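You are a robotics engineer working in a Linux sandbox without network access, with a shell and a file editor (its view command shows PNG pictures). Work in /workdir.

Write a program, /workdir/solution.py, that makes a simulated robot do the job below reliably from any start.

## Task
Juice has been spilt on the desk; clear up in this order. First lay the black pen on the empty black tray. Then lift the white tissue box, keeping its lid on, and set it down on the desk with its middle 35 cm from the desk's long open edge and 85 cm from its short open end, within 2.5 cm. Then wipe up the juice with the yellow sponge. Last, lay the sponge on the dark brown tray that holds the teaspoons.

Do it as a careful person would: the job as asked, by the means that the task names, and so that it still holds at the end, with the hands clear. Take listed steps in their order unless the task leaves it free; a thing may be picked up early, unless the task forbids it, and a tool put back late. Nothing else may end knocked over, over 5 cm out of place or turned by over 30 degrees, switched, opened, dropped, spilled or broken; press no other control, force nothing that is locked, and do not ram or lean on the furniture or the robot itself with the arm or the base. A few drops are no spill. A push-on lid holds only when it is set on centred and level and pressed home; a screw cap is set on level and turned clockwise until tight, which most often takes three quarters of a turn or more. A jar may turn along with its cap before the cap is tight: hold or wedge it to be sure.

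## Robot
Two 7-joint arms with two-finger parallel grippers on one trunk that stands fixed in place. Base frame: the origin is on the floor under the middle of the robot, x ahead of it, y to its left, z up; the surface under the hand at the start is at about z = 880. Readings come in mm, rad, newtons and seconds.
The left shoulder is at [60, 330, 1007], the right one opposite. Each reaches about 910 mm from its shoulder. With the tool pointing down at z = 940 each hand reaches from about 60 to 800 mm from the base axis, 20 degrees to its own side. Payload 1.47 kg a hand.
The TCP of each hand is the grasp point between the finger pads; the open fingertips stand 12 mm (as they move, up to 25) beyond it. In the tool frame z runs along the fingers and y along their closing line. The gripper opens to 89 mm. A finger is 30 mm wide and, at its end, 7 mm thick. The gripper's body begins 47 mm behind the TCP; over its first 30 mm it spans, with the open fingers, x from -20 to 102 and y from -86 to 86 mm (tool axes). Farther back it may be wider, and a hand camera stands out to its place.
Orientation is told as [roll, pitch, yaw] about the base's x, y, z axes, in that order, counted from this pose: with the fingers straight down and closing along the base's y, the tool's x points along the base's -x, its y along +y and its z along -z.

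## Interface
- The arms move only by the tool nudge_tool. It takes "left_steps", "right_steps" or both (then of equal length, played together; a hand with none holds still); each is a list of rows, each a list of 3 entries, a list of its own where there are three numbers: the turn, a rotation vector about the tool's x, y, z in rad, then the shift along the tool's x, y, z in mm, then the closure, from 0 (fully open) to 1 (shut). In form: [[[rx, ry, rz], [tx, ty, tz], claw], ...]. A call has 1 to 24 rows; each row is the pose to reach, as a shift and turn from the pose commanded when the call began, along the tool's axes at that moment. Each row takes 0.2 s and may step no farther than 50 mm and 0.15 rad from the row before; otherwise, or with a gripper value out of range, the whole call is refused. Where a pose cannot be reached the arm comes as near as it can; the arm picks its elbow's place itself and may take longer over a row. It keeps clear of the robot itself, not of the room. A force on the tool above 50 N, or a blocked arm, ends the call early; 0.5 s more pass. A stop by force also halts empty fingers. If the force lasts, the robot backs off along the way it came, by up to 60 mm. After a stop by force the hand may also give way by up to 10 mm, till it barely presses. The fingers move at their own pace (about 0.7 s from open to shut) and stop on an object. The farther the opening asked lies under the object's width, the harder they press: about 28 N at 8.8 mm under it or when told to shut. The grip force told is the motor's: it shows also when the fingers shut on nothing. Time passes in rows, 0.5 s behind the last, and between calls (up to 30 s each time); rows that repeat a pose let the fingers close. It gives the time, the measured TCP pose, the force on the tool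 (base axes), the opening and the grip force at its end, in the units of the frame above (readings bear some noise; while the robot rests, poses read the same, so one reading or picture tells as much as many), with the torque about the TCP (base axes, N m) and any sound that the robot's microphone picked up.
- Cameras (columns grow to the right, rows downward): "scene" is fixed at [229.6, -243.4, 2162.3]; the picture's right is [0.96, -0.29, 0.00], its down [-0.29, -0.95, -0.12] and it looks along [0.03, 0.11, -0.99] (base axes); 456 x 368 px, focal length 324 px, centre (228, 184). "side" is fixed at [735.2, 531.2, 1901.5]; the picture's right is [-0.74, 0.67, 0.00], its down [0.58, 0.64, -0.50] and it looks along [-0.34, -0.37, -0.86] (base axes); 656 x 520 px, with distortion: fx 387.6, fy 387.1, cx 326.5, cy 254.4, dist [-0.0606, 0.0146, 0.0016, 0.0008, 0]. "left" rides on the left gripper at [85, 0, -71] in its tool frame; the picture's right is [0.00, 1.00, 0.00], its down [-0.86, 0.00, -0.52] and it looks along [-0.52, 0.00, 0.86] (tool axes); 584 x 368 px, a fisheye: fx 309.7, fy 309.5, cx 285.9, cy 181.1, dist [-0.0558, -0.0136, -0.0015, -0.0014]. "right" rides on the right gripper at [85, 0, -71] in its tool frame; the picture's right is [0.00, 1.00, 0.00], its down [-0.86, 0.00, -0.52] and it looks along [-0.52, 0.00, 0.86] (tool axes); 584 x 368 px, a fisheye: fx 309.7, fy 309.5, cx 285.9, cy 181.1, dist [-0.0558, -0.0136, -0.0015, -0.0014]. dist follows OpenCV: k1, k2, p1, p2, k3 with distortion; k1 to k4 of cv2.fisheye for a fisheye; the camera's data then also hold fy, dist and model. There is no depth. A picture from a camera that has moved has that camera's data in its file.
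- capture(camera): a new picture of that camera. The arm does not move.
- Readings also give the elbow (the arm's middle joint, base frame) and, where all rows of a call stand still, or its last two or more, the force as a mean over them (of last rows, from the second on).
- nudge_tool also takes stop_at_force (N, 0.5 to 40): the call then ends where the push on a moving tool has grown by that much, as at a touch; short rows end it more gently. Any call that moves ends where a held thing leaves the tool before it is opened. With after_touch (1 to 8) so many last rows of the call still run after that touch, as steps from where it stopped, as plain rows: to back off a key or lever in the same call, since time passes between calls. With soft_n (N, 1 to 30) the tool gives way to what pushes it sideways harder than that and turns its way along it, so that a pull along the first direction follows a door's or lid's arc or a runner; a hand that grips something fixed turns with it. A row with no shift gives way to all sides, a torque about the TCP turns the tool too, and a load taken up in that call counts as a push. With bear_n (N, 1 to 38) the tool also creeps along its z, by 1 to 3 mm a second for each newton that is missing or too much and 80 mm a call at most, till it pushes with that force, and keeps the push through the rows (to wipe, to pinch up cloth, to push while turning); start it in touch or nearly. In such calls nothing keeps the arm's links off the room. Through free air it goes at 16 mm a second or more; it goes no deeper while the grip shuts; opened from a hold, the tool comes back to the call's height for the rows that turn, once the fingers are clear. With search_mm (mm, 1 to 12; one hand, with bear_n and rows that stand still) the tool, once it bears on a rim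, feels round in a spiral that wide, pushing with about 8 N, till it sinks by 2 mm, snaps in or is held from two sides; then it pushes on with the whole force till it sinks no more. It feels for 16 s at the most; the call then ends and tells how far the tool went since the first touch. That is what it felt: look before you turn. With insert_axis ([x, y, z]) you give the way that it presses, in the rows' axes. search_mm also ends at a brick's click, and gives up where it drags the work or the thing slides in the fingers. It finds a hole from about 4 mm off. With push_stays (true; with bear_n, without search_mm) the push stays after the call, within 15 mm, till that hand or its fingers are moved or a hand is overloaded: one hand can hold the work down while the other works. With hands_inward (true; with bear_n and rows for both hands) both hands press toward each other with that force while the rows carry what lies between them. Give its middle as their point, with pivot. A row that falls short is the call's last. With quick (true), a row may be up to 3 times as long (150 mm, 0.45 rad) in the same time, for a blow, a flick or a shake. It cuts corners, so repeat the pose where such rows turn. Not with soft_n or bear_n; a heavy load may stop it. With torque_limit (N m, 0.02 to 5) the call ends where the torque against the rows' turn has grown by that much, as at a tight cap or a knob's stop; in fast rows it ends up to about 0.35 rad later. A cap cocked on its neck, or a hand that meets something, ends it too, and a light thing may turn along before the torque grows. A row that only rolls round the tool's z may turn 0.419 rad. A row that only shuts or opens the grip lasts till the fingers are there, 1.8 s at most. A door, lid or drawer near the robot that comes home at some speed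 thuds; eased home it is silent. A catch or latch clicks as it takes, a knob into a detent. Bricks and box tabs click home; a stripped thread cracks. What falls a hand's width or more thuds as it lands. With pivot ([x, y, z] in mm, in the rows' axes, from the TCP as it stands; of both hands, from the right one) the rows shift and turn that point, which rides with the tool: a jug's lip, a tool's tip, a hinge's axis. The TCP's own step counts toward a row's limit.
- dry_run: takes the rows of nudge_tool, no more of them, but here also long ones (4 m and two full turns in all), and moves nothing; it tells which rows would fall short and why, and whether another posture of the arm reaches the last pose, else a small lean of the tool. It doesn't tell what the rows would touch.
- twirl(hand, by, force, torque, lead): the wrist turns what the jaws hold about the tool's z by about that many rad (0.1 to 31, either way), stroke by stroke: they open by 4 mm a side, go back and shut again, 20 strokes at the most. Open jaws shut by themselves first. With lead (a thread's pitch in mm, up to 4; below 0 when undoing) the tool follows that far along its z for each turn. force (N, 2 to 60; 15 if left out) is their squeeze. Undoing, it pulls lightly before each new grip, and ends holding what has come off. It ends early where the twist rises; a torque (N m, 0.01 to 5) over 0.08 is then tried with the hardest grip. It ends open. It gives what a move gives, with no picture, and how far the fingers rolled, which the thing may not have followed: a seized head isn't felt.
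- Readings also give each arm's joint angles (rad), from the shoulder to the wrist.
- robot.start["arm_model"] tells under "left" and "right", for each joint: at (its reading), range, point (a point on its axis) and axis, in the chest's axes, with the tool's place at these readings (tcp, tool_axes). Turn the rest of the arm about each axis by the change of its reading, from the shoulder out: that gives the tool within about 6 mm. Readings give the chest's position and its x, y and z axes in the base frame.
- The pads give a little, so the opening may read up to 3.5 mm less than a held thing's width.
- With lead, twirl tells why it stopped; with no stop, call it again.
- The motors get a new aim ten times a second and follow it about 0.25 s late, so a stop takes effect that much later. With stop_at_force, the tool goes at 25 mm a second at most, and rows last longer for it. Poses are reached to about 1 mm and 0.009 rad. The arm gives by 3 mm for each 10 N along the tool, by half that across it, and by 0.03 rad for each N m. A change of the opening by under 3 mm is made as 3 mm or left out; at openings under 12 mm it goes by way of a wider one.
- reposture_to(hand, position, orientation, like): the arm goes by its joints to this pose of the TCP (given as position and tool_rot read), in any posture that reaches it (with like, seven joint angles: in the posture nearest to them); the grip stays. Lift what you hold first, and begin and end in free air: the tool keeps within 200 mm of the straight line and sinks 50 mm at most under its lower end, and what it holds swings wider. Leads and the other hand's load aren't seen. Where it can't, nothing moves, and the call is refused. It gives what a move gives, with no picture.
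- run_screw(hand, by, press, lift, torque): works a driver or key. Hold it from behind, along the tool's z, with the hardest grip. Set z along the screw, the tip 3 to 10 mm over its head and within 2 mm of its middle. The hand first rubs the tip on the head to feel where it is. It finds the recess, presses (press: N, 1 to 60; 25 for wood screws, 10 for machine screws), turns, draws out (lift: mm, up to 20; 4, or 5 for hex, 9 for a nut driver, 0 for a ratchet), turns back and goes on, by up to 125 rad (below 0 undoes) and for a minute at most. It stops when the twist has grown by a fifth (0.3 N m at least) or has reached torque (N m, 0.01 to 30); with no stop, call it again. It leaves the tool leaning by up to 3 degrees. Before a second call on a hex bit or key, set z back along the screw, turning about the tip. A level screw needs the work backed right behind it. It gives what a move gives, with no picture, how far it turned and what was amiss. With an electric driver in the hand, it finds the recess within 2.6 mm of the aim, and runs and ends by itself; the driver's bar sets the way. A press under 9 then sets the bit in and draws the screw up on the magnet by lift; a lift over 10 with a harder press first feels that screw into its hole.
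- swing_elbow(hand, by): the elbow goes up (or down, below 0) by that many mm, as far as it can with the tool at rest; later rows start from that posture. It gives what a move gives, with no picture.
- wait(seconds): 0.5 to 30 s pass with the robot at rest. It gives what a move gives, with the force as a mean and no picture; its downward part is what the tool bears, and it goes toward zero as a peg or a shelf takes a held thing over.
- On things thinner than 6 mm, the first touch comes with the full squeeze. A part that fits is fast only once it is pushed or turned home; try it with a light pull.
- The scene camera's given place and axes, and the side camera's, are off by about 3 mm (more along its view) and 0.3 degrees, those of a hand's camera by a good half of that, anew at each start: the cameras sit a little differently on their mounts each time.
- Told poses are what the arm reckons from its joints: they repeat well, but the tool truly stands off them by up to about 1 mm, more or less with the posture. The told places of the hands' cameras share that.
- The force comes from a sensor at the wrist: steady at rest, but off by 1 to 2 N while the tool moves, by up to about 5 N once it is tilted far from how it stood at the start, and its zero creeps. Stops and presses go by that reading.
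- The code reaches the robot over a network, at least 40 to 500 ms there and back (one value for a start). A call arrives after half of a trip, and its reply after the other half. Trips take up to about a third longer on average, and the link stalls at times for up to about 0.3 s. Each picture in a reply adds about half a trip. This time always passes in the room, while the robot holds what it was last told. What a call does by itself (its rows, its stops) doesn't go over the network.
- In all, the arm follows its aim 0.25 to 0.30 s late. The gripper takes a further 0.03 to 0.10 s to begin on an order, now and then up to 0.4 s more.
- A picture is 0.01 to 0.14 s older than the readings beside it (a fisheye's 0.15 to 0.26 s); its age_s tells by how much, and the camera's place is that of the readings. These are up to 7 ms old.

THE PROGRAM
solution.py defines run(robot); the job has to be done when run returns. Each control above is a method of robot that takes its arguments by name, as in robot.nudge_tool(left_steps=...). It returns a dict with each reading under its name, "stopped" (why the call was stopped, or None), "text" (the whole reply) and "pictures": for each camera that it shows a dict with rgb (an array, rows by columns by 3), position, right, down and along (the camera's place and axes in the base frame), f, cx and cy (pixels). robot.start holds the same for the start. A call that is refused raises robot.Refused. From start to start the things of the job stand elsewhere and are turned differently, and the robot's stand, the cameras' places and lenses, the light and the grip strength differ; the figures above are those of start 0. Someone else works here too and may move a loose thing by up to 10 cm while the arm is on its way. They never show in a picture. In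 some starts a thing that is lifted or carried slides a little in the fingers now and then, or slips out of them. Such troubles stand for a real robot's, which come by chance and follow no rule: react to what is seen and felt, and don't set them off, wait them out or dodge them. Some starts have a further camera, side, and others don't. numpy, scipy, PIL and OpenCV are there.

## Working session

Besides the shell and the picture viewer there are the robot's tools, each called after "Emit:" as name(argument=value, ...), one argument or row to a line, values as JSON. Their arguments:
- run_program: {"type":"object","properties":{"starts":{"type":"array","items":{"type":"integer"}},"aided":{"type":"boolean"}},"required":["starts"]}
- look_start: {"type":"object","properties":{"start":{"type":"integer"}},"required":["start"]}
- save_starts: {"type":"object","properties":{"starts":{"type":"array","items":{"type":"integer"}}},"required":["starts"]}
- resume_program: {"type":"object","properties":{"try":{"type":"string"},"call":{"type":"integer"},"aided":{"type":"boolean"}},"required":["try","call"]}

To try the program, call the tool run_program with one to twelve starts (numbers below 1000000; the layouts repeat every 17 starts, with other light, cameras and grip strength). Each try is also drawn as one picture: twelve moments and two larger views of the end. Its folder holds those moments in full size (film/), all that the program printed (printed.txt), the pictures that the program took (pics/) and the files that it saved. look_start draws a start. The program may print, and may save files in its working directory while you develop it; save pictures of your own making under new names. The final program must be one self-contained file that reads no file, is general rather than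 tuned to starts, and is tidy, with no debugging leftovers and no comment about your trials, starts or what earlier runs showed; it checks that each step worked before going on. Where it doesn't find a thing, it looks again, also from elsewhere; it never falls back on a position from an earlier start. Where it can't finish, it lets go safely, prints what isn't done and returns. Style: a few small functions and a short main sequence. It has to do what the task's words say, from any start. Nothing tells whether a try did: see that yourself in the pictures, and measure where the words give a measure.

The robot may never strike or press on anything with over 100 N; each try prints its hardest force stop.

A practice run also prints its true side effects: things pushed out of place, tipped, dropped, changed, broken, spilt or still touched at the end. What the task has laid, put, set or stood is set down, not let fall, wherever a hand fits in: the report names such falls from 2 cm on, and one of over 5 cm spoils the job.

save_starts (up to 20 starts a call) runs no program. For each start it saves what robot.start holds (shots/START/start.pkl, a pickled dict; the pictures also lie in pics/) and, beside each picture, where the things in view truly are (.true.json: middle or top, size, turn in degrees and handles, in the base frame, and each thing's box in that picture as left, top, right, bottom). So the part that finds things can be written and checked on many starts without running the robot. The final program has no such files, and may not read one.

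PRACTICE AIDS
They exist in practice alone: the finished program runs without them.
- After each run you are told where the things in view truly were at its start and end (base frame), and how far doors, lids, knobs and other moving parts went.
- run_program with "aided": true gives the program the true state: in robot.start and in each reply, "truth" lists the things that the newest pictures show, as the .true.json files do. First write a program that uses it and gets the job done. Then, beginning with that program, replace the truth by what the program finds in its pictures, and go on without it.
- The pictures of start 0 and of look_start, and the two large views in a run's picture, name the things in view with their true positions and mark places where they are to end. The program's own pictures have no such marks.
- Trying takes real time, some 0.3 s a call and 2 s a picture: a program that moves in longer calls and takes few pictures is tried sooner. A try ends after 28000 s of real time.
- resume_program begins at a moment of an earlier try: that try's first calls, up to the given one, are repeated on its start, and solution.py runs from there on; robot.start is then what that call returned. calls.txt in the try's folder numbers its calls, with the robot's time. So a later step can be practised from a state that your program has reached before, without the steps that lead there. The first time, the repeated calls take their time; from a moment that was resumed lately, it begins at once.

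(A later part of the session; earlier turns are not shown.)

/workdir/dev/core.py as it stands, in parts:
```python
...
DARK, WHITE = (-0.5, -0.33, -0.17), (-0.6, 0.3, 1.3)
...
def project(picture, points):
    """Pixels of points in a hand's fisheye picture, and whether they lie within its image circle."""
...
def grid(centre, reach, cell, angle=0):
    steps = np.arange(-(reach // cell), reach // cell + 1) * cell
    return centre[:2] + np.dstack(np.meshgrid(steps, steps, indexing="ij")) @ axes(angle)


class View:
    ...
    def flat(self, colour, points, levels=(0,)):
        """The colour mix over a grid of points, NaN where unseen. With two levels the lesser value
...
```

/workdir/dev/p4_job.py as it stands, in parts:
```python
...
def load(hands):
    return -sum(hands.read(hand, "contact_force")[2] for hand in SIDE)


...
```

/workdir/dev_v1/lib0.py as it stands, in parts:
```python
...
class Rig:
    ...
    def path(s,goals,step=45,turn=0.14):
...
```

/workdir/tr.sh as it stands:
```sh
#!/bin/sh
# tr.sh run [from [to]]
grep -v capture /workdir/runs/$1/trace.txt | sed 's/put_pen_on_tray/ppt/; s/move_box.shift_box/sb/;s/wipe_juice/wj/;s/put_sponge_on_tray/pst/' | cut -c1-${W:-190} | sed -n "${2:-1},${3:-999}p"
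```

Emit:
run_program(
  starts=[9,10,11,12,13,14,15,16],
  aided=true,
)

```text
start 9: the program ran to its end; ended at 155 s after 84 calls; force stops 0; side effects: none; picture: runs/010_start9/film.png
truly, at the start (base frame, mm): pen middle [353.0, -195.0, 885.0], turned 20.0 degrees; black tray top [400.0, -468.0, 884.0], turned 25.0 degrees; tissue box middle [410.0, 0.0, 907.0], turned 180.0 degrees; desk top top [591.0, -78.0, 880.0], turned 180.0 degrees; sponge middle [400.0, 300.0, 895.0]; brown tray top [715.0, 240.0, 884.0], turned 180.0 degrees; tissue box lid middle [410.0, 0.0, 935.0], turned 180.0 degrees; tissue middle [410.0, 0.0, 930.0], its own corners [[505.0, 46.0, 930.0], [315.0, 46.0, 930.0], [315.0, -46.0, 930.0], [505.0, -46.0, 930.0]], 100% lying open; teaspoon middle [703.0, 240.0, 891.0], turned -90.0 degrees
truly, at the end (base frame, mm): pen middle [398.0, -472.0, 888.0], turned 19.0 degrees; black tray top [400.0, -468.0, 884.0], turned 25.0 degrees; tissue box middle [585.0, -134.0, 907.0], turned 179.0 degrees; desk top top [591.0, -78.0, 880.0], turned 180.0 degrees; sponge middle [625.0, 196.0, 899.0]; brown tray top [715.0, 240.0, 884.0], turned 180.0 degrees; serving tray middle [400.0, -468.0, 889.0], turned 25.0 degrees; kettle lid middle [681.0, 564.0, 1095.0], turned to -0.0 degrees (shut 0.0, open 82.0); tissue box lid middle [585.0, -134.0, 935.0], turned 179.0 degrees; tissue middle [584.0, -135.0, 930.0], its own corners [[679.0, -90.0, 930.0], [489.0, -88.0, 930.0], [488.0, -180.0, 930.0], [678.0, -182.0, 930.0]], 100% lying open; kettle switch middle [584.0, 512.0, 918.0], turned to 0.0 degrees (shut 0.0, open 14.0)
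truly, parts that move: kettle lid turns from 0 (shut) to 82 (open) degrees: -0 at the start, -0 to -0 on the way, -0 at the end; kettle switch turns from 0 (shut) to 14 (open) degrees: 0 at the start, 0 to 0 on the way, 0 at the end; spray bottle trigger turns from 0 (shut) to 20 (open) degrees: -0 at the start, -0 to -0 on the way, -0 at the end

start 10: the program ran to its end; ended at 248 s after 119 calls; force stops 0; side effects: tea stick tipped; tea stick was pushed out of place; tea tray was pushed out of place; glass was pushed out of place; tissue box was dragged, not carried; picture: runs/010_start10/film.png
truly, at the start (base frame, mm): pen middle [349.0, -252.0, 885.0], turned 1.0 degrees; black tray top [420.0, -510.0, 884.0], turned 61.0 degrees; tissue box middle [410.0, -50.0, 907.0], turned 180.0 degrees; desk top top [591.0, -128.0, 880.0], turned 180.0 degrees; sponge middle [400.0, 250.0, 895.0]; brown tray top [715.0, 190.0, 884.0], turned 180.0 degrees; tissue box lid middle [410.0, -50.0, 935.0], turned 180.0 degrees; tissue middle [410.0, -50.0, 930.0], its own corners [[505.0, -4.0, 930.0], [315.0, -4.0, 930.0], [315.0, -96.0, 930.0], [505.0, -96.0, 930.0]], 100% lying open; serving tray middle [420.0, -510.0, 889.0], turned 61.0 degrees
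truly, at the end (base frame, mm): pen middle [408.0, -457.0, 888.0], turned 16.0 degrees; black tray top [420.0, -510.0, 884.0], turned 61.0 degrees; tissue box middle [312.0, -75.0, 907.0], turned 171.0 degrees; desk top top [591.0, -128.0, 880.0], turned 180.0 degrees; sponge middle [400.0, 250.0, 895.0]; brown tray top [556.0, -380.0, 900.0], turned 176.0 degrees; tissue box lid middle [312.0, -75.0, 935.0], turned 171.0 degrees; kettle lid middle [681.0, 514.0, 1095.0], turned to -0.0 degrees (shut 0.0, open 82.0); tissue middle [318.0, -76.0, 930.0], its own corners [[419.0, -45.0, 930.0], [231.0, -16.0, 930.0], [217.0, -107.0, 930.0], [404.0, -136.0, 930.0]], 100% lying open; teaspoon middle [546.0, -378.0, 908.0], turned -94.0 degrees; tea tray middle [557.0, -380.0, 906.0], turned 176.0 degrees; tea stick middle [649.0, -304.0, 956.0], turned -179.0 degrees; teaspoon middle [579.0, -381.0, 907.0], turned -94.0 degrees; kettle switch middle [584.0, 462.0, 918.0], turned to 0.0 degrees (shut 0.0, open 14.0); tea stick middle [662.0, -306.0, 948.0], turned 154.0 degrees; tea stick middle [674.0, -298.0, 954.0], turned 168.0 degrees
truly, parts that move: kettle lid turns from 0 (shut) to 82 (open) degrees: -0 at the start, -0 to -0 on the way, -0 at the end; kettle switch turns from 0 (shut) to 14 (open) degrees: 0 at the start, 0 to 0 on the way, 0 at the end; channel down key slides from 0 (shut) to 1 (open) mm: -0 at the start, -0 to -0 on the way, -0 at the end; volume down key slides from 0 (shut) to 1 (open) mm: -0 at the start, -0 to -0 on the way, -0 at the end; dryer mains switch turns from -7 (shut) to 7 (open) degrees: -7 at the start, -7 to -7 on the way, -7 at the end; socket switch turns from -7 (shut) to 7 (open) degrees: -7 at the start, -7 to -7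 on the way, -7 at the end; spray bottle trigger turns from 0 (shut) to 20 (open) degrees: -0 at the start, -0 to -0 on the way, -0 at the end
Stopped: the black tray is nowhere to be seen. Not done: pen onto the black tray, tissue box to its place, wiping up the juice, sponge onto the brown tray.

start 11: the program ran to its end; ended at 213 s after 124 calls; force stops 0; side effects: none; picture: runs/010_start11/film.png
truly, at the start (base frame, mm): pen middle [361.0, -279.0, 885.0], turned 176.0 degrees; black tray top [477.0, -492.0, 884.0], turned 19.0 degrees; tissue box middle [410.0, 50.0, 907.0], turned 180.0 degrees; desk top top [591.0, -28.0, 880.0], turned 180.0 degrees; sponge middle [400.0, 350.0, 895.0]; brown tray top [715.0, 290.0, 884.0], turned 180.0 degrees; tissue box lid middle [410.0, 50.0, 935.0], turned 180.0 degrees; tissue middle [410.0, 50.0, 930.0], its own corners [[505.0, 96.0, 930.0], [315.0, 96.0, 930.0], [315.0, 4.0, 930.0], [505.0, 4.0, 930.0]], 100% lying open; teaspoon middle [703.0, 290.0, 891.0], turned -90.0 degrees; serving tray middle [477.0, -492.0, 889.0], turned 19.0 degrees
truly, at the end (base frame, mm): pen middle [475.0, -489.0, 888.0], turned 175.0 degrees; black tray top [477.0, -492.0, 884.0], turned 19.0 degrees; tissue box middle [590.0, -83.0, 907.0], turned 178.0 degrees; desk top top [591.0, -28.0, 880.0], turned 180.0 degrees; sponge middle [400.0, 350.0, 895.0]; brown tray top [715.0, 290.0, 884.0], turned 180.0 degrees; serving tray middle [477.0, -492.0, 889.0], turned 19.0 degrees; tissue box lid middle [590.0, -83.0, 935.0], turned 178.0 degrees; kettle lid middle [681.0, 614.0, 1095.0], turned to -0.0 degrees (shut 0.0, open 82.0); tissue middle [589.0, -83.0, 930.0], its own corners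 [[685.0, -40.0, 930.0], [495.0, -35.0, 930.0], [493.0, -127.0, 930.0], [682.0, -132.0, 930.0]], 100% lying open; kettle switch middle [584.0, 562.0, 918.0], turned to 0.0 degrees (shut 0.0, open 14.0)
truly, parts that move: kettle lid turns from 0 (shut) to 82 (open) degrees: -0 at the start, -0 to -0 on the way, -0 at the end; kettle switch turns from 0 (shut) to 14 (open) degrees: 0 at the start, 0 to 0 on the way, 0 at the end; channel down key slides from 0 (shut) to 1 (open) mm: -0 at the start, -0 to -0 on the way, -0 at the end; socket switch turns from -7 (shut) to 7 (open) degrees: -7 at the start, -7 to -7 on the way, -7 at the end; volume down key slides from 0 (shut) to 1 (open) mm: -0 at the start, -0 to -0 on the way, -0 at the end; spray bottle trigger turns from 0 (shut) to 20 (open) degrees: -0 at the start, -0 to -0 on the way, -0 at the end
Stopped: the sponge couldn't be picked up. Not done: wiping up the juice, sponge onto the brown tray.

start 12: the program ran to its end; ended at 200 s after 119 calls; force stops 0; side effects: none; picture: runs/010_start12/film.png
truly, at the start (base frame, mm): pen middle [317.0, -234.0, 885.0], turned 68.0 degrees; black tray top [489.0, -466.0, 884.0], turned 175.0 degrees; tissue box middle [410.0, -50.0, 907.0], turned 180.0 degrees; desk top top [591.0, -128.0, 880.0], turned 180.0 degrees; sponge middle [400.0, 250.0, 895.0]; brown tray top [715.0, 190.0, 884.0], turned 180.0 degrees; tissue box lid middle [410.0, -50.0, 935.0], turned 180.0 degrees; tissue middle [410.0, -50.0, 930.0], its own corners [[505.0, -4.0, 930.0], [315.0, -4.0, 930.0], [315.0, -96.0, 930.0], [505.0, -96.0, 930.0]], 100% lying open; serving tray middle [489.0, -466.0, 889.0], turned 175.0 degrees; teaspoon middle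 [703.0, 190.0, 891.0], turned -90.0 degrees; tea tray middle [715.0, 190.0, 889.0], turned 180.0 degrees; teaspoon middle [735.0, 190.0, 891.0], turned -90.0 degrees
truly, at the end (base frame, mm): pen middle [492.0, -464.0, 889.0], turned 66.0 degrees; black tray top [489.0, -466.0, 884.0], turned 175.0 degrees; tissue box middle [586.0, -184.0, 907.0], turned 177.0 degrees; desk top top [591.0, -128.0, 880.0], turned 180.0 degrees; sponge middle [400.0, 250.0, 895.0]; brown tray top [715.0, 190.0, 884.0], turned 180.0 degrees; kettle lid middle [681.0, 514.0, 1095.0], turned to -0.0 degrees (shut 0.0, open 82.0); tissue box lid middle [586.0, -184.0, 935.0], turned 177.0 degrees; tissue middle [586.0, -185.0, 930.0], its own corners [[682.0, -142.0, 930.0], [493.0, -135.0, 930.0], [489.0, -227.0, 930.0], [679.0, -234.0, 930.0]], 100% lying open; kettle switch middle [584.0, 462.0, 918.0], turned to 0.0 degrees (shut 0.0, open 14.0); serving tray middle [489.0, -466.0, 889.0], turned 175.0 degrees; kettle middle [680.0, 486.0, 994.0], turned -90.0 degrees
truly, parts that move: kettle lid turns from 0 (shut) to 82 (open) degrees: -0 at the start, -0 to -0 on the way, -0 at the end; kettle switch turns from 0 (shut) to 14 (open) degrees: 0 at the start, 0 to 0 on the way, 0 at the end; spray bottle trigger turns from 0 (shut) to 20 (open) degrees: -0 at the start, -0 to -0 on the way, -0 at the end
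Stopped: the sponge couldn't be picked up. Not done: wiping up the juice, sponge onto the brown tray.

start 13: the program ran to its end; ended at 262 s after 133 calls; force stops 0; side effects: none; picture: runs/010_start13/film.png
truly, at the start (base frame, mm): pen middle [256.0, -52.0, 885.0], turned -92.0 degrees; black tray top [366.0, -409.0, 884.0], turned -132.0 degrees; tissue box middle [360.0, 100.0, 907.0], turned 180.0 degrees; desk top top [541.0, 22.0, 880.0], turned 180.0 degrees; sponge middle [350.0, 400.0, 895.0]; brown tray top [665.0, 340.0, 884.0], turned 180.0 degrees; tissue box lid middle [360.0, 100.0, 935.0], turned 180.0 degrees; tissue middle [360.0, 100.0, 930.0], its own corners [[455.0, 146.0, 930.0], [265.0, 146.0, 930.0], [265.0, 54.0, 930.0], [455.0, 54.0, 930.0]], 100% lying open; teaspoon middle [653.0, 340.0, 891.0], turned -90.0 degrees; tea tray middle [665.0, 340.0, 889.0], turned 180.0 degrees; teaspoon middle [685.0, 340.0, 891.0], turned -90.0 degrees; kettle switch middle [534.0, 612.0, 918.0], turned to 0.0 degrees (shut 0.0, open 14.0); tea stick middle [751.0, 405.0, 950.0], turned 180.0 degrees
truly, at the end (base frame, mm): pen middle [368.0, -409.0, 888.0], turned -94.0 degrees; black tray top [366.0, -409.0, 884.0], turned -132.0 degrees; tissue box middle [535.0, -33.0, 907.0], turned 179.0 degrees; desk top top [541.0, 22.0, 880.0], turned 180.0 degrees; sponge middle [350.0, 400.0, 895.0]; brown tray top [665.0, 340.0, 884.0], turned 180.0 degrees; serving tray middle [366.0, -409.0, 889.0], turned -132.0 degrees; lid middle [750.0, -320.0, 1090.0], turned 180.0 degrees; tissue box lid middle [535.0, -33.0, 935.0], turned 179.0 degrees; kettle lid middle [631.0, 664.0, 1095.0], turned to -0.0 degrees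 (shut 0.0, open 82.0); tissue middle [535.0, -33.0, 930.0], its own corners [[630.0, 11.0, 930.0], [441.0, 15.0, 930.0], [439.0, -77.0, 930.0], [629.0, -81.0, 930.0]], 100% lying open
truly, parts that move: kettle switch turns from 0 (shut) to 14 (open) degrees: 0 at the start, 0 to 0 on the way, 0 at the end; kettle lid turns from 0 (shut) to 82 (open) degrees: -0 at the start, -0 to -0 on the way, -0 at the end; socket switch turns from -7 (shut) to 7 (open) degrees: -7 at the start, -7 to -7 on the way, -7 at the end; spray bottle trigger turns from 0 (shut) to 20 (open) degrees: -0 at the start, -0 to -0 on the way, -0 at the end
Stopped: the sponge couldn't be picked up. Not done: wiping up the juice, sponge onto the brown tray.

start 14: the program ran to its end; ended at 241 s after 120 calls; force stops 0; side effects: none; picture: runs/010_start14/film.png
truly, at the start (base frame, mm): pen middle [261.0, -136.0, 885.0], turned 127.0 degrees; black tray top [351.0, -514.0, 884.0], turned -127.0 degrees; tissue box middle [360.0, 50.0, 907.0], turned 180.0 degrees; desk top top [541.0, -28.0, 880.0], turned 180.0 degrees; sponge middle [350.0, 350.0, 895.0]; brown tray top [665.0, 290.0, 884.0], turned 180.0 degrees; tissue box lid middle [360.0, 50.0, 935.0], turned 180.0 degrees; tissue middle [360.0, 50.0, 930.0], its own corners [[455.0, 96.0, 930.0], [265.0, 96.0, 930.0], [265.0, 4.0, 930.0], [455.0, 4.0, 930.0]], 100% lying open; serving tray middle [351.0, -514.0, 889.0], turned -127.0 degrees; teaspoon middle [653.0, 290.0, 891.0], turned -90.0 degrees; lid middle [750.0, -370.0, 1090.0], turned 180.0 degrees
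truly, at the end (base frame, mm): pen middle [349.0, -513.0, 889.0], turned 126.0 degrees; black tray top [351.0, -514.0, 884.0], turned -127.0 degrees; tissue box middle [534.0, -86.0, 907.0], turned 179.0 degrees; desk top top [541.0, -28.0, 880.0], turned 180.0 degrees; sponge middle [350.0, 350.0, 895.0]; brown tray top [665.0, 290.0, 884.0], turned 180.0 degrees; kettle lid middle [631.0, 614.0, 1095.0], turned to -0.0 degrees (shut 0.0, open 82.0); tissue box lid middle [534.0, -86.0, 935.0], turned 179.0 degrees; tissue middle [534.0, -86.0, 930.0], its own corners [[629.0, -41.0, 930.0], [439.0, -39.0, 930.0], [438.0, -131.0, 930.0], [628.0, -133.0, 930.0]], 100% lying open; lid middle [750.0, -370.0, 1090.0], turned 180.0 degrees; serving tray middle [351.0, -514.0, 889.0], turned -127.0 degrees; kettle switch middle [534.0, 562.0, 918.0], turned to 0.0 degrees (shut 0.0, open 14.0)
truly, parts that move: kettle lid turns from 0 (shut) to 82 (open) degrees: -0 at the start, -0 to -0 on the way, -0 at the end; kettle switch turns from 0 (shut) to 14 (open) degrees: 0 at the start, 0 to 0 on the way, 0 at the end; channel down key slides from 0 (shut) to 1 (open) mm: -0 at the start, -0 to -0 on the way, -0 at the end; ok key slides from 0 (shut) to 1 (open) mm: -0 at the start, -0 to -0 on the way, -0 at the end; socket switch turns from -7 (shut) to 7 (open) degrees: -7 at the start, -7 to -7 on the way, -7 at the end; spray bottle trigger turns from 0 (shut) to 20 (open) degrees: -0 at the start, -0 to -0 on the way, -0 at the end
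Stopped: the sponge couldn't be picked up. Not done: wiping up the juice, sponge onto the brown tray.

start 15: the program ran to its end; ended at 149 s after 84 calls; force stops 0; side effects: none; picture: runs/010_start15/film.png
truly, at the start (base frame, mm): pen middle [299.0, -225.0, 885.0], turned -150.0 degrees; black tray top [399.0, -484.0, 884.0], turned -88.0 degrees; tissue box middle [410.0, 0.0, 907.0], turned 180.0 degrees; desk top top [591.0, -78.0, 880.0], turned 180.0 degrees; sponge middle [400.0, 300.0, 895.0]; brown tray top [715.0, 240.0, 884.0], turned 180.0 degrees; tissue box lid middle [410.0, 0.0, 935.0], turned 180.0 degrees; tissue middle [410.0, 0.0, 930.0], its own corners [[505.0, 46.0, 930.0], [315.0, 46.0, 930.0], [315.0, -46.0, 930.0], [505.0, -46.0, 930.0]], 100% lying open; serving tray middle [399.0, -484.0, 889.0], turned -88.0 degrees; teaspoon middle [703.0, 240.0, 891.0], turned -90.0 degrees
truly, at the end (base frame, mm): pen middle [395.0, -485.0, 889.0], turned -149.0 degrees; black tray top [399.0, -484.0, 884.0], turned -88.0 degrees; tissue box middle [587.0, -133.0, 907.0], turned 177.0 degrees; desk top top [591.0, -78.0, 880.0], turned 180.0 degrees; sponge middle [625.0, 199.0, 899.0]; brown tray top [715.0, 240.0, 884.0], turned 180.0 degrees; serving tray middle [399.0, -484.0, 889.0], turned -88.0 degrees; kettle lid middle [681.0, 564.0, 1095.0], turned to -0.0 degrees (shut 0.0, open 82.0); tissue box lid middle [587.0, -133.0, 935.0], turned 177.0 degrees; tissue middle [587.0, -134.0, 930.0], its own corners [[684.0, -92.0, 930.0], [494.0, -84.0, 930.0], [490.0, -176.0, 930.0], [680.0, -184.0, 930.0]], 100% lying open; kettle switch middle [584.0, 512.0, 918.0], turned to 0.0 degrees (shut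 0.0, open 14.0)
truly, parts that move: kettle lid turns from 0 (shut) to 82 (open) degrees: -0 at the start, -0 to -0 on the way, -0 at the end; kettle switch turns from 0 (shut) to 14 (open) degrees: 0 at the start, 0 to 0 on the way, 0 at the end; socket switch turns from -7 (shut) to 7 (open) degrees: -7 at the start, -7 to -7 on the way, -7 at the end; spray bottle trigger turns from 0 (shut) to 20 (open) degrees: -0 at the start, -0 to -0 on the way, -0 at the end

start 16: the program ran to its end; ended at 153 s after 84 calls; force stops 0; side effects: none; picture: runs/010_start16/film.png
truly, at the start (base frame, mm): pen middle [308.0, -326.0, 885.0], turned 150.0 degrees; black tray top [411.0, -519.0, 884.0], turned 180.0 degrees; tissue box middle [360.0, 0.0, 907.0], turned 180.0 degrees; desk top top [541.0, -78.0, 880.0], turned 180.0 degrees; sponge middle [350.0, 300.0, 895.0]; brown tray top [665.0, 240.0, 884.0], turned 180.0 degrees; tissue box lid middle [360.0, 0.0, 935.0], turned 180.0 degrees; tissue middle [360.0, 0.0, 930.0], its own corners [[455.0, 46.0, 930.0], [265.0, 46.0, 930.0], [265.0, -46.0, 930.0], [455.0, -46.0, 930.0]], 100% lying open; teaspoon middle [653.0, 240.0, 891.0], turned -90.0 degrees; serving tray middle [411.0, -519.0, 889.0], turned 180.0 degrees; tea tray middle [665.0, 240.0, 889.0], turned 180.0 degrees
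truly, at the end (base frame, mm): pen middle [403.0, -520.0, 889.0], turned 148.0 degrees; black tray top [411.0, -519.0, 884.0], turned 180.0 degrees; tissue box middle [536.0, -135.0, 907.0], turned 178.0 degrees; desk top top [541.0, -78.0, 880.0], turned 180.0 degrees; sponge middle [575.0, 187.0, 899.0]; brown tray top [665.0, 240.0, 884.0], turned 180.0 degrees; kettle lid middle [631.0, 564.0, 1095.0], turned to -0.0 degrees (shut 0.0, open 82.0); tissue box lid middle [536.0, -135.0, 935.0], turned 178.0 degrees; tissue middle [535.0, -136.0, 930.0], its own corners [[631.0, -92.0, 930.0], [441.0, -88.0, 930.0], [439.0, -180.0, 930.0], [629.0, -184.0, 930.0]], 100% lying open; kettle switch middle [534.0, 512.0, 918.0], turned to 0.0 degrees (shut 0.0, open 14.0); serving tray middle [411.0, -519.0, 889.0], turned 180.0 degrees; lid middle [750.0, -420.0, 1090.0], turned 180.0 degrees; kettle middle [630.0, 536.0, 994.0], turned -90.0 degrees
truly, parts that move: kettle lid turns from 0 (shut) to 82 (open) degrees: -0 at the start, -0 to -0 on the way, -0 at the end; kettle switch turns from 0 (shut) to 14 (open) degrees: 0 at the start, 0 to 0 on the way, 0 at the end; socket switch turns from -7 (shut) to 7 (open) degrees: -7 at the start, -7 to -7 on the way, -7 at the end; spray bottle trigger turns from 0 (shut) to 20 (open) degrees: -0 at the start, -0 to -0 on the way, -0 at the end
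```

```bash
cd /workdir && W=170 ./tr.sh 010_start10 1 75; echo; W=170 ./tr.sh 010_start11 1 200 | grep -A14 find_juice; grep -h " desk " runs/010*/trace.txt
```

```text
1 t2.7 stand_clear/go_high L [369.9, 340.0, 1245.3] 25,15 F[0.0, 0.2, -0.1] w88.7/0.0 e1304 R [370.2, -299.8, 1245.3] -15,15 F[0.0, 0.3, 0.1] w88.7/0.1 e1298 
       find_edge [233.9, 340.6, 0.0] score 411.88 
       find_corner [233.9, 668.6, 0.0] score 1.27 
3 t6.2 measure_desk/measure_desk/go_high L [344.9, 598.6, 1244.8] 25,15 F[0.2, 0.1, -0.2] w88.7/0.0 e1266 R [343.8, -181.6, 1244.4] -10,15 F[0.1, 0.1, -0.1] w88.7/0.1 e13
       find_edge [233.2, 599.2, 0.0] score 275.17 
       find_corner [233.2, 671.2, 0.0] score 1.5 
       find_edge [235.1, -181.2, 0.0] score 706.94 
       desk [233.21, 671.21, 0.13] goal [585.1, -178.0]
6 t9.6 ppt/go_high R [370.3, -300.5, 1245.5] -15,15 F[0.0, 0.2, -0.1] w88.7/0.1 e1299 
       find [423.5, -514.0, 60.0] score 0.98 black tray true [420.0, -510.0, 884.0] 61.0
       find [345.8, -253.3, 0.0] score 0.71 pen true [349.0, -252.0, 885.0] 1.0
9 t16.9 ppt/pick_pen/close_in_on R [353.0, -266.9, 1099.8] -132,4 F[0.0, 0.5, -0.3] w39.6/0.1 e1268 
10 t19.8 ppt/pick_pen/close_in_on R [345.4, -253.6, 1040.2] -180,-1 F[-0.2, 0.3, 0.1] w39.6/0.1 e1275 
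       find [344.3, -251.9, 1.0] score 0.58 pen true [349.0, -252.0, 885.0] 1.0
12 t21.7 ppt/pick_pen/close_in_on R [344.5, -251.9, 970.4] -179,0 F[0.2, 0.3, 0.0] w39.6/0.1 e1276 
       find [344.3, -253.4, 1.0] score 0.55 pen true [349.0, -252.0, 885.0] 1.0
14 t23.3 ppt/pick_pen/close_in_on R [344.7, -253.5, 970.5] -179,0 F[0.1, 0.1, 0.1] w39.6/0.0 e1276 
15 t28.0 ppt/pick_pen/feel_down R [344.5, -253.9, 904.7] -179,0 F[0.0, 0.5, 0.3] w39.6/0.0 e1285 stopped in row 20 (right hand): touch
16 t29.1 ppt/pick_pen R [344.3, -253.9, 906.7] -179,0 F[0.0, 0.5, -0.1] w39.6/0.1 e1284 
17 t30.7 ppt/pick_pen/grip R [344.3, -253.9, 906.7] -179,0 F[0.2, 0.5, 0.0] w10.1/28.1 e1285 
18 t32.7 ppt/lay_pen R [344.3, -253.6, 949.0] -179,0 F[0.2, 0.4, -0.2] w10.1/28.1 e1277 
19 t35.8 ppt/lay_pen R [405.5, -455.7, 949.2] -179,0 F[0.0, 0.4, -0.4] w0.0/22.6 e1299 stopped in row 12 (right hand): the held thing left the tool; the commanded pose is
20 t37.2 ppt/let_go/grip R [405.5, -455.8, 949.1] -179,0 F[-0.3, 0.5, 0.0] w34.7/0.1 e1299 
21 t39.0 ppt/let_go R [405.3, -456.1, 1029.9] -179,0 F[0.0, 0.5, 0.0] w34.7/0.1 e1296 
22 t44.7 ppt/go_high R [379.9, -342.1, 1185.7] -60,11 F[0.2, 0.5, -0.2] w88.7/0.2 e1291 
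23 t47.3 ppt/go_high R [370.6, -300.3, 1245.3] -15,15 F[0.0, 0.2, -0.1] w88.7/0.0 e1302 
       find [422.2, -512.9, 60.0] score 0.99 black tray true [420.0, -510.0, 884.0] 61.0
25 t51.4 ppt/go_high R [447.7, -505.8, 1244.8] -15,15 F[0.2, 0.3, 0.3] w88.7/0.1 e1234 
       find [595.0, -1008.4, 111.0] score 0.61 pen true [408.0, -456.0, 888.0] 16.0
27 t55.4 ppt/pick_pen/close_in_on R [468.2, -578.7, 1213.0] -49,12 F[-0.1, 0.4, 0.0] w39.6/0.0 e1220 
28 t57.9 ppt/pick_pen/close_in_on R [484.1, -636.6, 1188.3] -76,10 F[-0.2, 0.7, 0.0] w39.6/0.0 e1206 
29 t59.9 ppt/pick_pen/close_in_on R [492.0, -663.7, 1176.0] -89,9 F[0.1, 0.7, 0.0] w39.6/0.0 e1192 
30 t61.5 ppt/pick_pen/close_in_on R [494.1, -673.7, 1169.8] -95,9 F[0.3, 0.4, 0.0] w39.6/0.1 e1198 
31 t63.2 ppt/pick_pen/close_in_on R [496.7, -684.2, 1163.5] -100,9 F[0.1, 0.4, 0.1] w39.6/0.1 e1184 
32 t65.9 ppt/pick_pen/close_in_on R [501.7, -706.5, 1153.2] -111,8 F[0.1, 0.3, -0.5] w39.6/0.1 e1186 
       find [683.5, -1003.7, 115.0] score 0.67 pen true [408.0, -456.0, 888.0] 16.0
34 t67.9 ppt/pick_pen/close_in_on R [504.1, -710.1, 1150.7] -113,8 F[0.1, 0.2, 0.2] w39.6/0.2 e1179 
35 t69.2 ppt/pick_pen/close_in_on R [504.6, -710.9, 1148.4] -114,7 F[0.3, 0.4, -0.3] w39.6/0.1 e1181 
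36 t70.6 ppt/pick_pen/close_in_on R [506.3, -715.0, 1145.2] -116,7 F[0.2, 0.5, 0.0] w39.6/0.1 e1179 
37 t72.0 ppt/pick_pen/close_in_on R [508.2, -718.6, 1141.7] -118,7 F[0.3, 0.5, 0.1] w39.6/0.1 e1177 
38 t73.3 ppt/pick_pen/close_in_on R [509.7, -720.7, 1140.1] -120,7 F[0.0, 0.2, -0.1] w39.6/0.0 e1178 
39 t74.7 ppt/pick_pen/close_in_on R [511.5, -724.2, 1136.8] -122,7 F[0.0, 0.4, -0.2] w39.6/0.1 e1182 
       find [677.7, -1000.8, 111.0] score 0.61 pen true [408.0, -456.0, 888.0] 16.0
41 t76.7 ppt/pick_pen/close_in_on R [513.6, -728.2, 1132.9] -124,7 F[0.1, 0.3, 0.0] w39.6/0.1 e1182 
42 t78.1 ppt/pick_pen/close_in_on R [515.2, -732.5, 1128.5] -127,7 F[-0.2, 0.3, 0.1] w39.6/0.0 e1173 
43 t79.5 ppt/pick_pen/close_in_on R [517.2, -736.0, 1124.7] -129,7 F[0.3, 0.3, -0.3] w39.6/0.1 e1177 
44 t81.0 ppt/pick_pen/close_in_on R [519.8, -739.6, 1120.1] -132,6 F[0.0, 0.5, 0.0] w39.6/0.2 e1158 
       find [610.2, -952.8, 2.0] score 0.62 pen true [408.0, -456.0, 888.0] 16.0
46 t82.8 ppt/pick_pen/close_in_on R [521.3, -745.0, 1115.6] -133,6 F[0.1, 0.5, -0.1] w39.6/0.0 e1165 
       find [607.2, -952.8, 0.0] score 0.67 pen true [408.0, -456.0, 888.0] 16.0
48 t84.3 ppt/pick_pen/close_in_on R [522.2, -748.0, 1112.1] -134,6 F[0.3, 0.3, 0.0] w39.6/0.1 e1157 
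49 t89.9 ppt/pick_pen/feel_down R [522.0, -747.3, 1033.3] -134,6 F[0.1, 0.4, 0.0] w39.6/0.2 e1221 
50 t95.6 ppt/pick_pen/feel_down R [522.1, -747.9, 954.1] -134,6 F[0.2, 0.2, 0.0] w39.6/0.0 e1220 
51 t99.5 ppt/pick_pen/feel_down R [522.5, -748.6, 906.1] -134,6 F[0.1, 0.4, 0.6] w39.6/0.1 e1214 stopped in row 16 (right hand): touch
52 t100.7 ppt/pick_pen R [522.0, -748.6, 908.0] -134,6 F[0.2, 0.5, 0.0] w39.6/0.1 e1214 
53 t102.1 ppt/pick_pen/grip R [522.2, -748.3, 907.7] -134,6 F[0.1, 0.6, -0.2] w0.0/21.9 e1214 
54 t103.5 ppt/let_go/grip R [522.2, -748.3, 907.7] -134,6 F[0.1, 0.4, -0.2] w34.7/0.0 e1214 
55 t106.0 ppt/let_go R [521.9, -748.2, 1030.1] -134,6 F[0.3, 0.1, -0.3] w34.7/0.0 e1219 
56 t111.6 ppt/go_high R [369.2, -300.4, 1246.1] -15,15 F[0.1, 0.4, 0.1] w88.7/0.0 e1297 
       find [422.6, -513.2, 60.0] score 0.98 black tray true [420.0, -510.0, 884.0] 61.0
58 t115.0 ppt/go_high R [450.7, -507.5, 1243.4] -15,15 F[0.1, 0.6, 0.4] w88.7/0.1 e1235 
       find [593.3, -1009.4, 111.0] score 0.59 pen true [408.0, -456.0, 888.0] 16.0
60 t118.8 ppt/pick_pen/close_in_on R [465.7, -566.0, 1217.9] -43,13 F[0.4, 0.5, -0.3] w40.0/0.1 e1223 
61 t121.4 ppt/pick_pen/close_in_on R [478.9, -617.5, 1195.1] -67,11 F[0.0, 1.1, -0.1] w40.0/0.1 e1219 
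62 t123.5 ppt/pick_pen/close_in_on R [485.6, -645.2, 1181.6] -80,11 F[0.0, 0.6, -0.1] w40.0/0.0 e1206 
63 t125.5 ppt/pick_pen/close_in_on R [493.7, -672.4, 1169.5] -94,10 F[0.0, 0.2, -0.1] w40.0/0.0 e1188 
64 t127.3 ppt/pick_pen/close_in_on R [497.2, -690.1, 1160.7] -102,9 F[0.2, 0.5, -0.1] w40.0/0.1 e1201 
65 t129.2 ppt/pick_pen/close_in_on R [501.3, -708.0, 1151.9] -111,8 F[0.4, 0.4, 0.3] w40.0/0.0 e1188 
       find [683.8, -1002.0, 116.0] score 0.7 pen true [408.0, -456.0, 888.0] 16.0
67 t131.0 ppt/pick_pen/close_in_on R [501.8, -709.1, 1150.8] -111,8 F[0.2, 0.3, 0.0] w40.0/0.0 e1187 
68 t132.4 ppt/pick_pen/close_in_on R [504.1, -712.8, 1147.6] -114,8 F[0.1, 0.2, -0.2] w40.0/0.0 e1189 
69 t133.7 ppt/pick_pen/close_in_on R [504.8, -713.1, 1146.8] -115,8 F[0.1, 0.3, -0.1] w40.0/0.0 e1179 
70 t134.9 ppt/pick_pen/close_in_on R [504.0, -714.2, 1144.9] -115,8 F[0.5, 0.6, 0.0] w40.0/0.0 e1194 
71 t136.3 ppt/pick_pen/close_in_on R [506.7, -718.6, 1142.6] -118,7 F[0.2, 0.5, -0.3] w40.0/0.1 e1185 
72 t137.9 ppt/pick_pen/close_in_on R [507.3, -720.0, 1140.9] -119,7 F[0.1, 0.4, -0.1] w40.0/0.0 e1178 

       find_juice [399.0, 229.0] score 0.22 
59 t107.7 wj/go_high R [398.2, -98.2, 1245.6] -10,15 F[0.6, 0.1, -0.1] w88.7/0.1 e1286 
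       find [400.1, 349.9, 79.0] score 0.93 sponge true [400.0, 350.0, 895.0] 
61 t111.6 wj/pick_sponge/close_in_on L [399.6, 350.1, 1039.9] 79,0 F[-0.6, 0.1, 0.3] w80.0/0.0 e1155 
       find [399.9, 348.4, 81.0] score 0.94 sponge true [400.0, 350.0, 895.0] 
63 t113.3 wj/pick_sponge/close_in_on L [400.4, 348.3, 970.1] 81,0 F[-0.3, -0.1, -0.2] w80.0/0.1 e1129 
       find [397.9, 345.7, 80.0] score 0.94 sponge true [400.0, 350.0, 895.0] 
65 t114.5 wj/pick_sponge/close_in_on L [397.7, 344.9, 970.1] 80,0 F[-0.2, -0.1, -0.1] w80.0/0.0 e1131 
66 t118.9 wj/pick_sponge/feel_down L [397.2, 345.8, 912.7] 80,0 F[-0.3, -0.1, 0.0] w80.0/0.0 e1115 
       find [409.9, 350.2, 120.0] score 0.56 sponge true [400.0, 350.0, 895.0] 
68 t120.1 wj/pick_sponge/let_go/grip L [397.3, 345.8, 912.8] 80,0 F[-0.2, -0.1, -0.1] w80.0/0.0 e1115 
69 t122.5 wj/pick_sponge/let_go L [398.2, 345.9, 1029.8] 80,0 F[-0.2, -0.1, -0.2] w80.0/0.1 e1151 
70 t125.6 pick_sponge/go_high L [369.8, 339.5, 1245.2] 25,15 F[0.5, 0.0, -0.7] w88.7/0.1 e1216 
       find [400.4, 349.2, 80.0] score 0.93 sponge true [400.0, 350.0, 895.0] 
72 t129.4 wj/pick_sponge/close_in_on L [401.4, 349.0, 1039.5] 80,0 F[-0.3, 0.0, -0.5] w80.0/0.0 e1157 
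       desk [233.21, 671.21, 0.13] goal [585.1, -178.0]
       desk [230.4, 766.42, 0.14] goal [582.4, -82.7]
       desk [229.45, 665.96, 0.06] goal [580.4, -183.7]
       desk [184.34, 815.92, -0.12] goal [532.6, -34.8]
       desk [181.92, 765.29, -0.04] goal [531.4, -84.9]
       desk [233.92, 717.34, 0.01] goal [584.1, -132.6]
       desk [185.48, 718.18, -0.38] goal [529.9, -134.1]
       desk [231.08, 716.07, -0.1] goal [579.5, -134.6]
```

View /workdir/runs/010_start10/film.png

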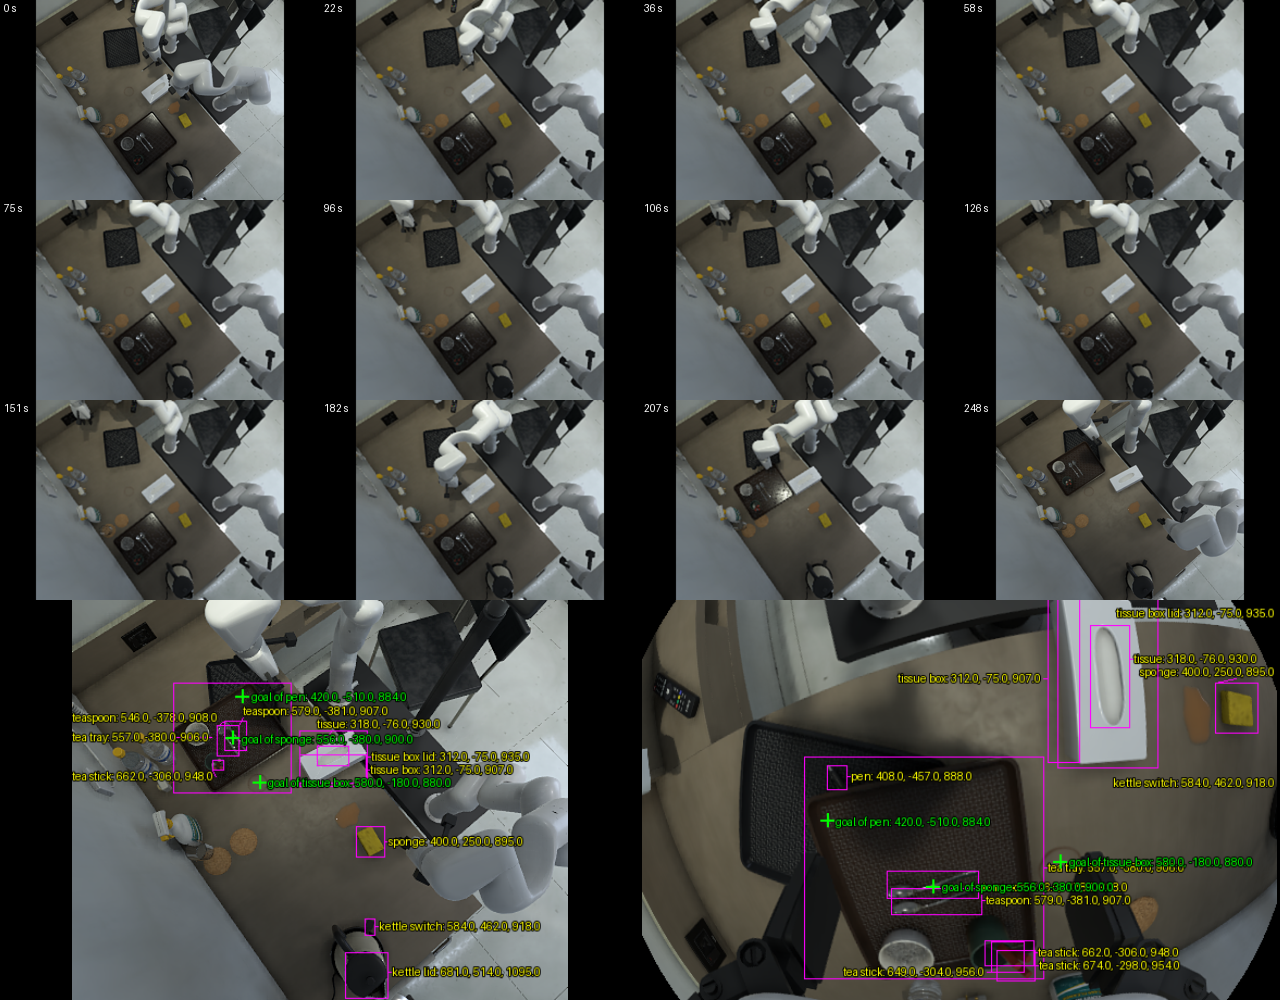

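```bash
cd /workdir && cat > dev/c9.py <<'E'
import sys,pickle,cv2,numpy as np,glob
sys.path.insert(0,'dev'); from core import *; from c2 import mk
S=[]
for f in sorted(glob.glob('runs/0*/log.pkl')):
    if f.split('/')[1][:3]<'008': continue
    for e in pickle.load(open(f,'rb')):
        for name,a,k,p in e.get('finds',[]):
            if name=='pen' and p is not None:
                T=[t for t in e['truth'] if t['name']=='pen']
                ok=bool(T) and np.linalg.norm(np.array(T[0]['centre'][:2])-p[:2])<20
                S.append((f.split('/')[1],e['n'],ok,mk(e),p))
ims=[]
for r,n,ok,v,p in S:
    pts=grid(p,90,1,p[2])[:,60:121]
    px,_=project(v.picture,np.dstack([pts,np.full(pts.shape[:2],885.)]))
    im=np.clip(cv2.remap(v.picture['rgb'],px,None,cv2.INTER_CUBIC)[...,::-1]*1.6,0,255).astype(np.uint8)
    im[np.isnan(v.flat(DARK,pts,(5,)))]//=np.uint8([4,4,1]); im=im.copy()
    cv2.putText(im,r[9:]+':%d'%n,(1,10),0,0.35,(0,255,0) if ok else (0,0,255),1); ims.append(im)
while len(ims)%21: ims.append(ims[0]*0)
cv2.imwrite('pics/c9.png',np.vstack([np.hstack(ims[i:i+21]) for i in range(0,len(ims),21)]))
E
python3 dev/c9.py; grep -h "go_high\|sb " runs/010_start11/trace.txt | grep -o "^[0-9]* t[^ ]* [^ ]* \|[LR] \[[^F]*\| e[0-9]\{3,4\} " | tr -d '\n' | sed 's/ \([0-9]* t\)/\n\1/g' | head -12
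```

```text
1 t2.2 stand_clear/go_high L [368.9, 340.3, 1245.1] 25,15  e1301 R [369.9, -299.9, 1244.8] -15,15  e1301
3 t5.7 measure_desk/measure_desk/go_high L [348.5, 634.7, 1245.7] 25,15  e1235 R [345.7, -118.8, 1244.9] -11,15  e1302
4 t6.6 measure_desk/measure_desk/go_high L [347.6, 637.8, 1244.7] 25,15  e1231
7 t9.7 put_pen_on_tray/go_high R [370.3, -300.6, 1244.2] -15,15  e1301
25 t48.6 put_pen_on_tray/go_high R [404.4, -360.8, 1177.2] -68,10  e1300
26 t51.5 put_pen_on_tray/go_high R [369.8, -300.8, 1245.0] -15,15  e1304
28 t54.2 move_box/go_high R [329.9, -109.6, 1245.6] -10,15  e1303
30 t57.0 move_box/go_high R [370.9, -300.2, 1245.4] -15,15  e1303
54 t97.7 stand_clear/go_high L [371.1, 342.1, 1244.3] 25,15  e1214 R [369.4, -300.7, 1244.4] -15,15  e1304
55 t101.2 go_high L [479.9, 169.4, 1244.1] 90,15  e1263
57 t105.2 wipe_juice/go_high L [370.0, 340.3, 1244.6] 25,15  e1215
59 t107.7 wipe_juice/go_high R [398.2, -98.2, 1245.6] -10,15  e1286
```

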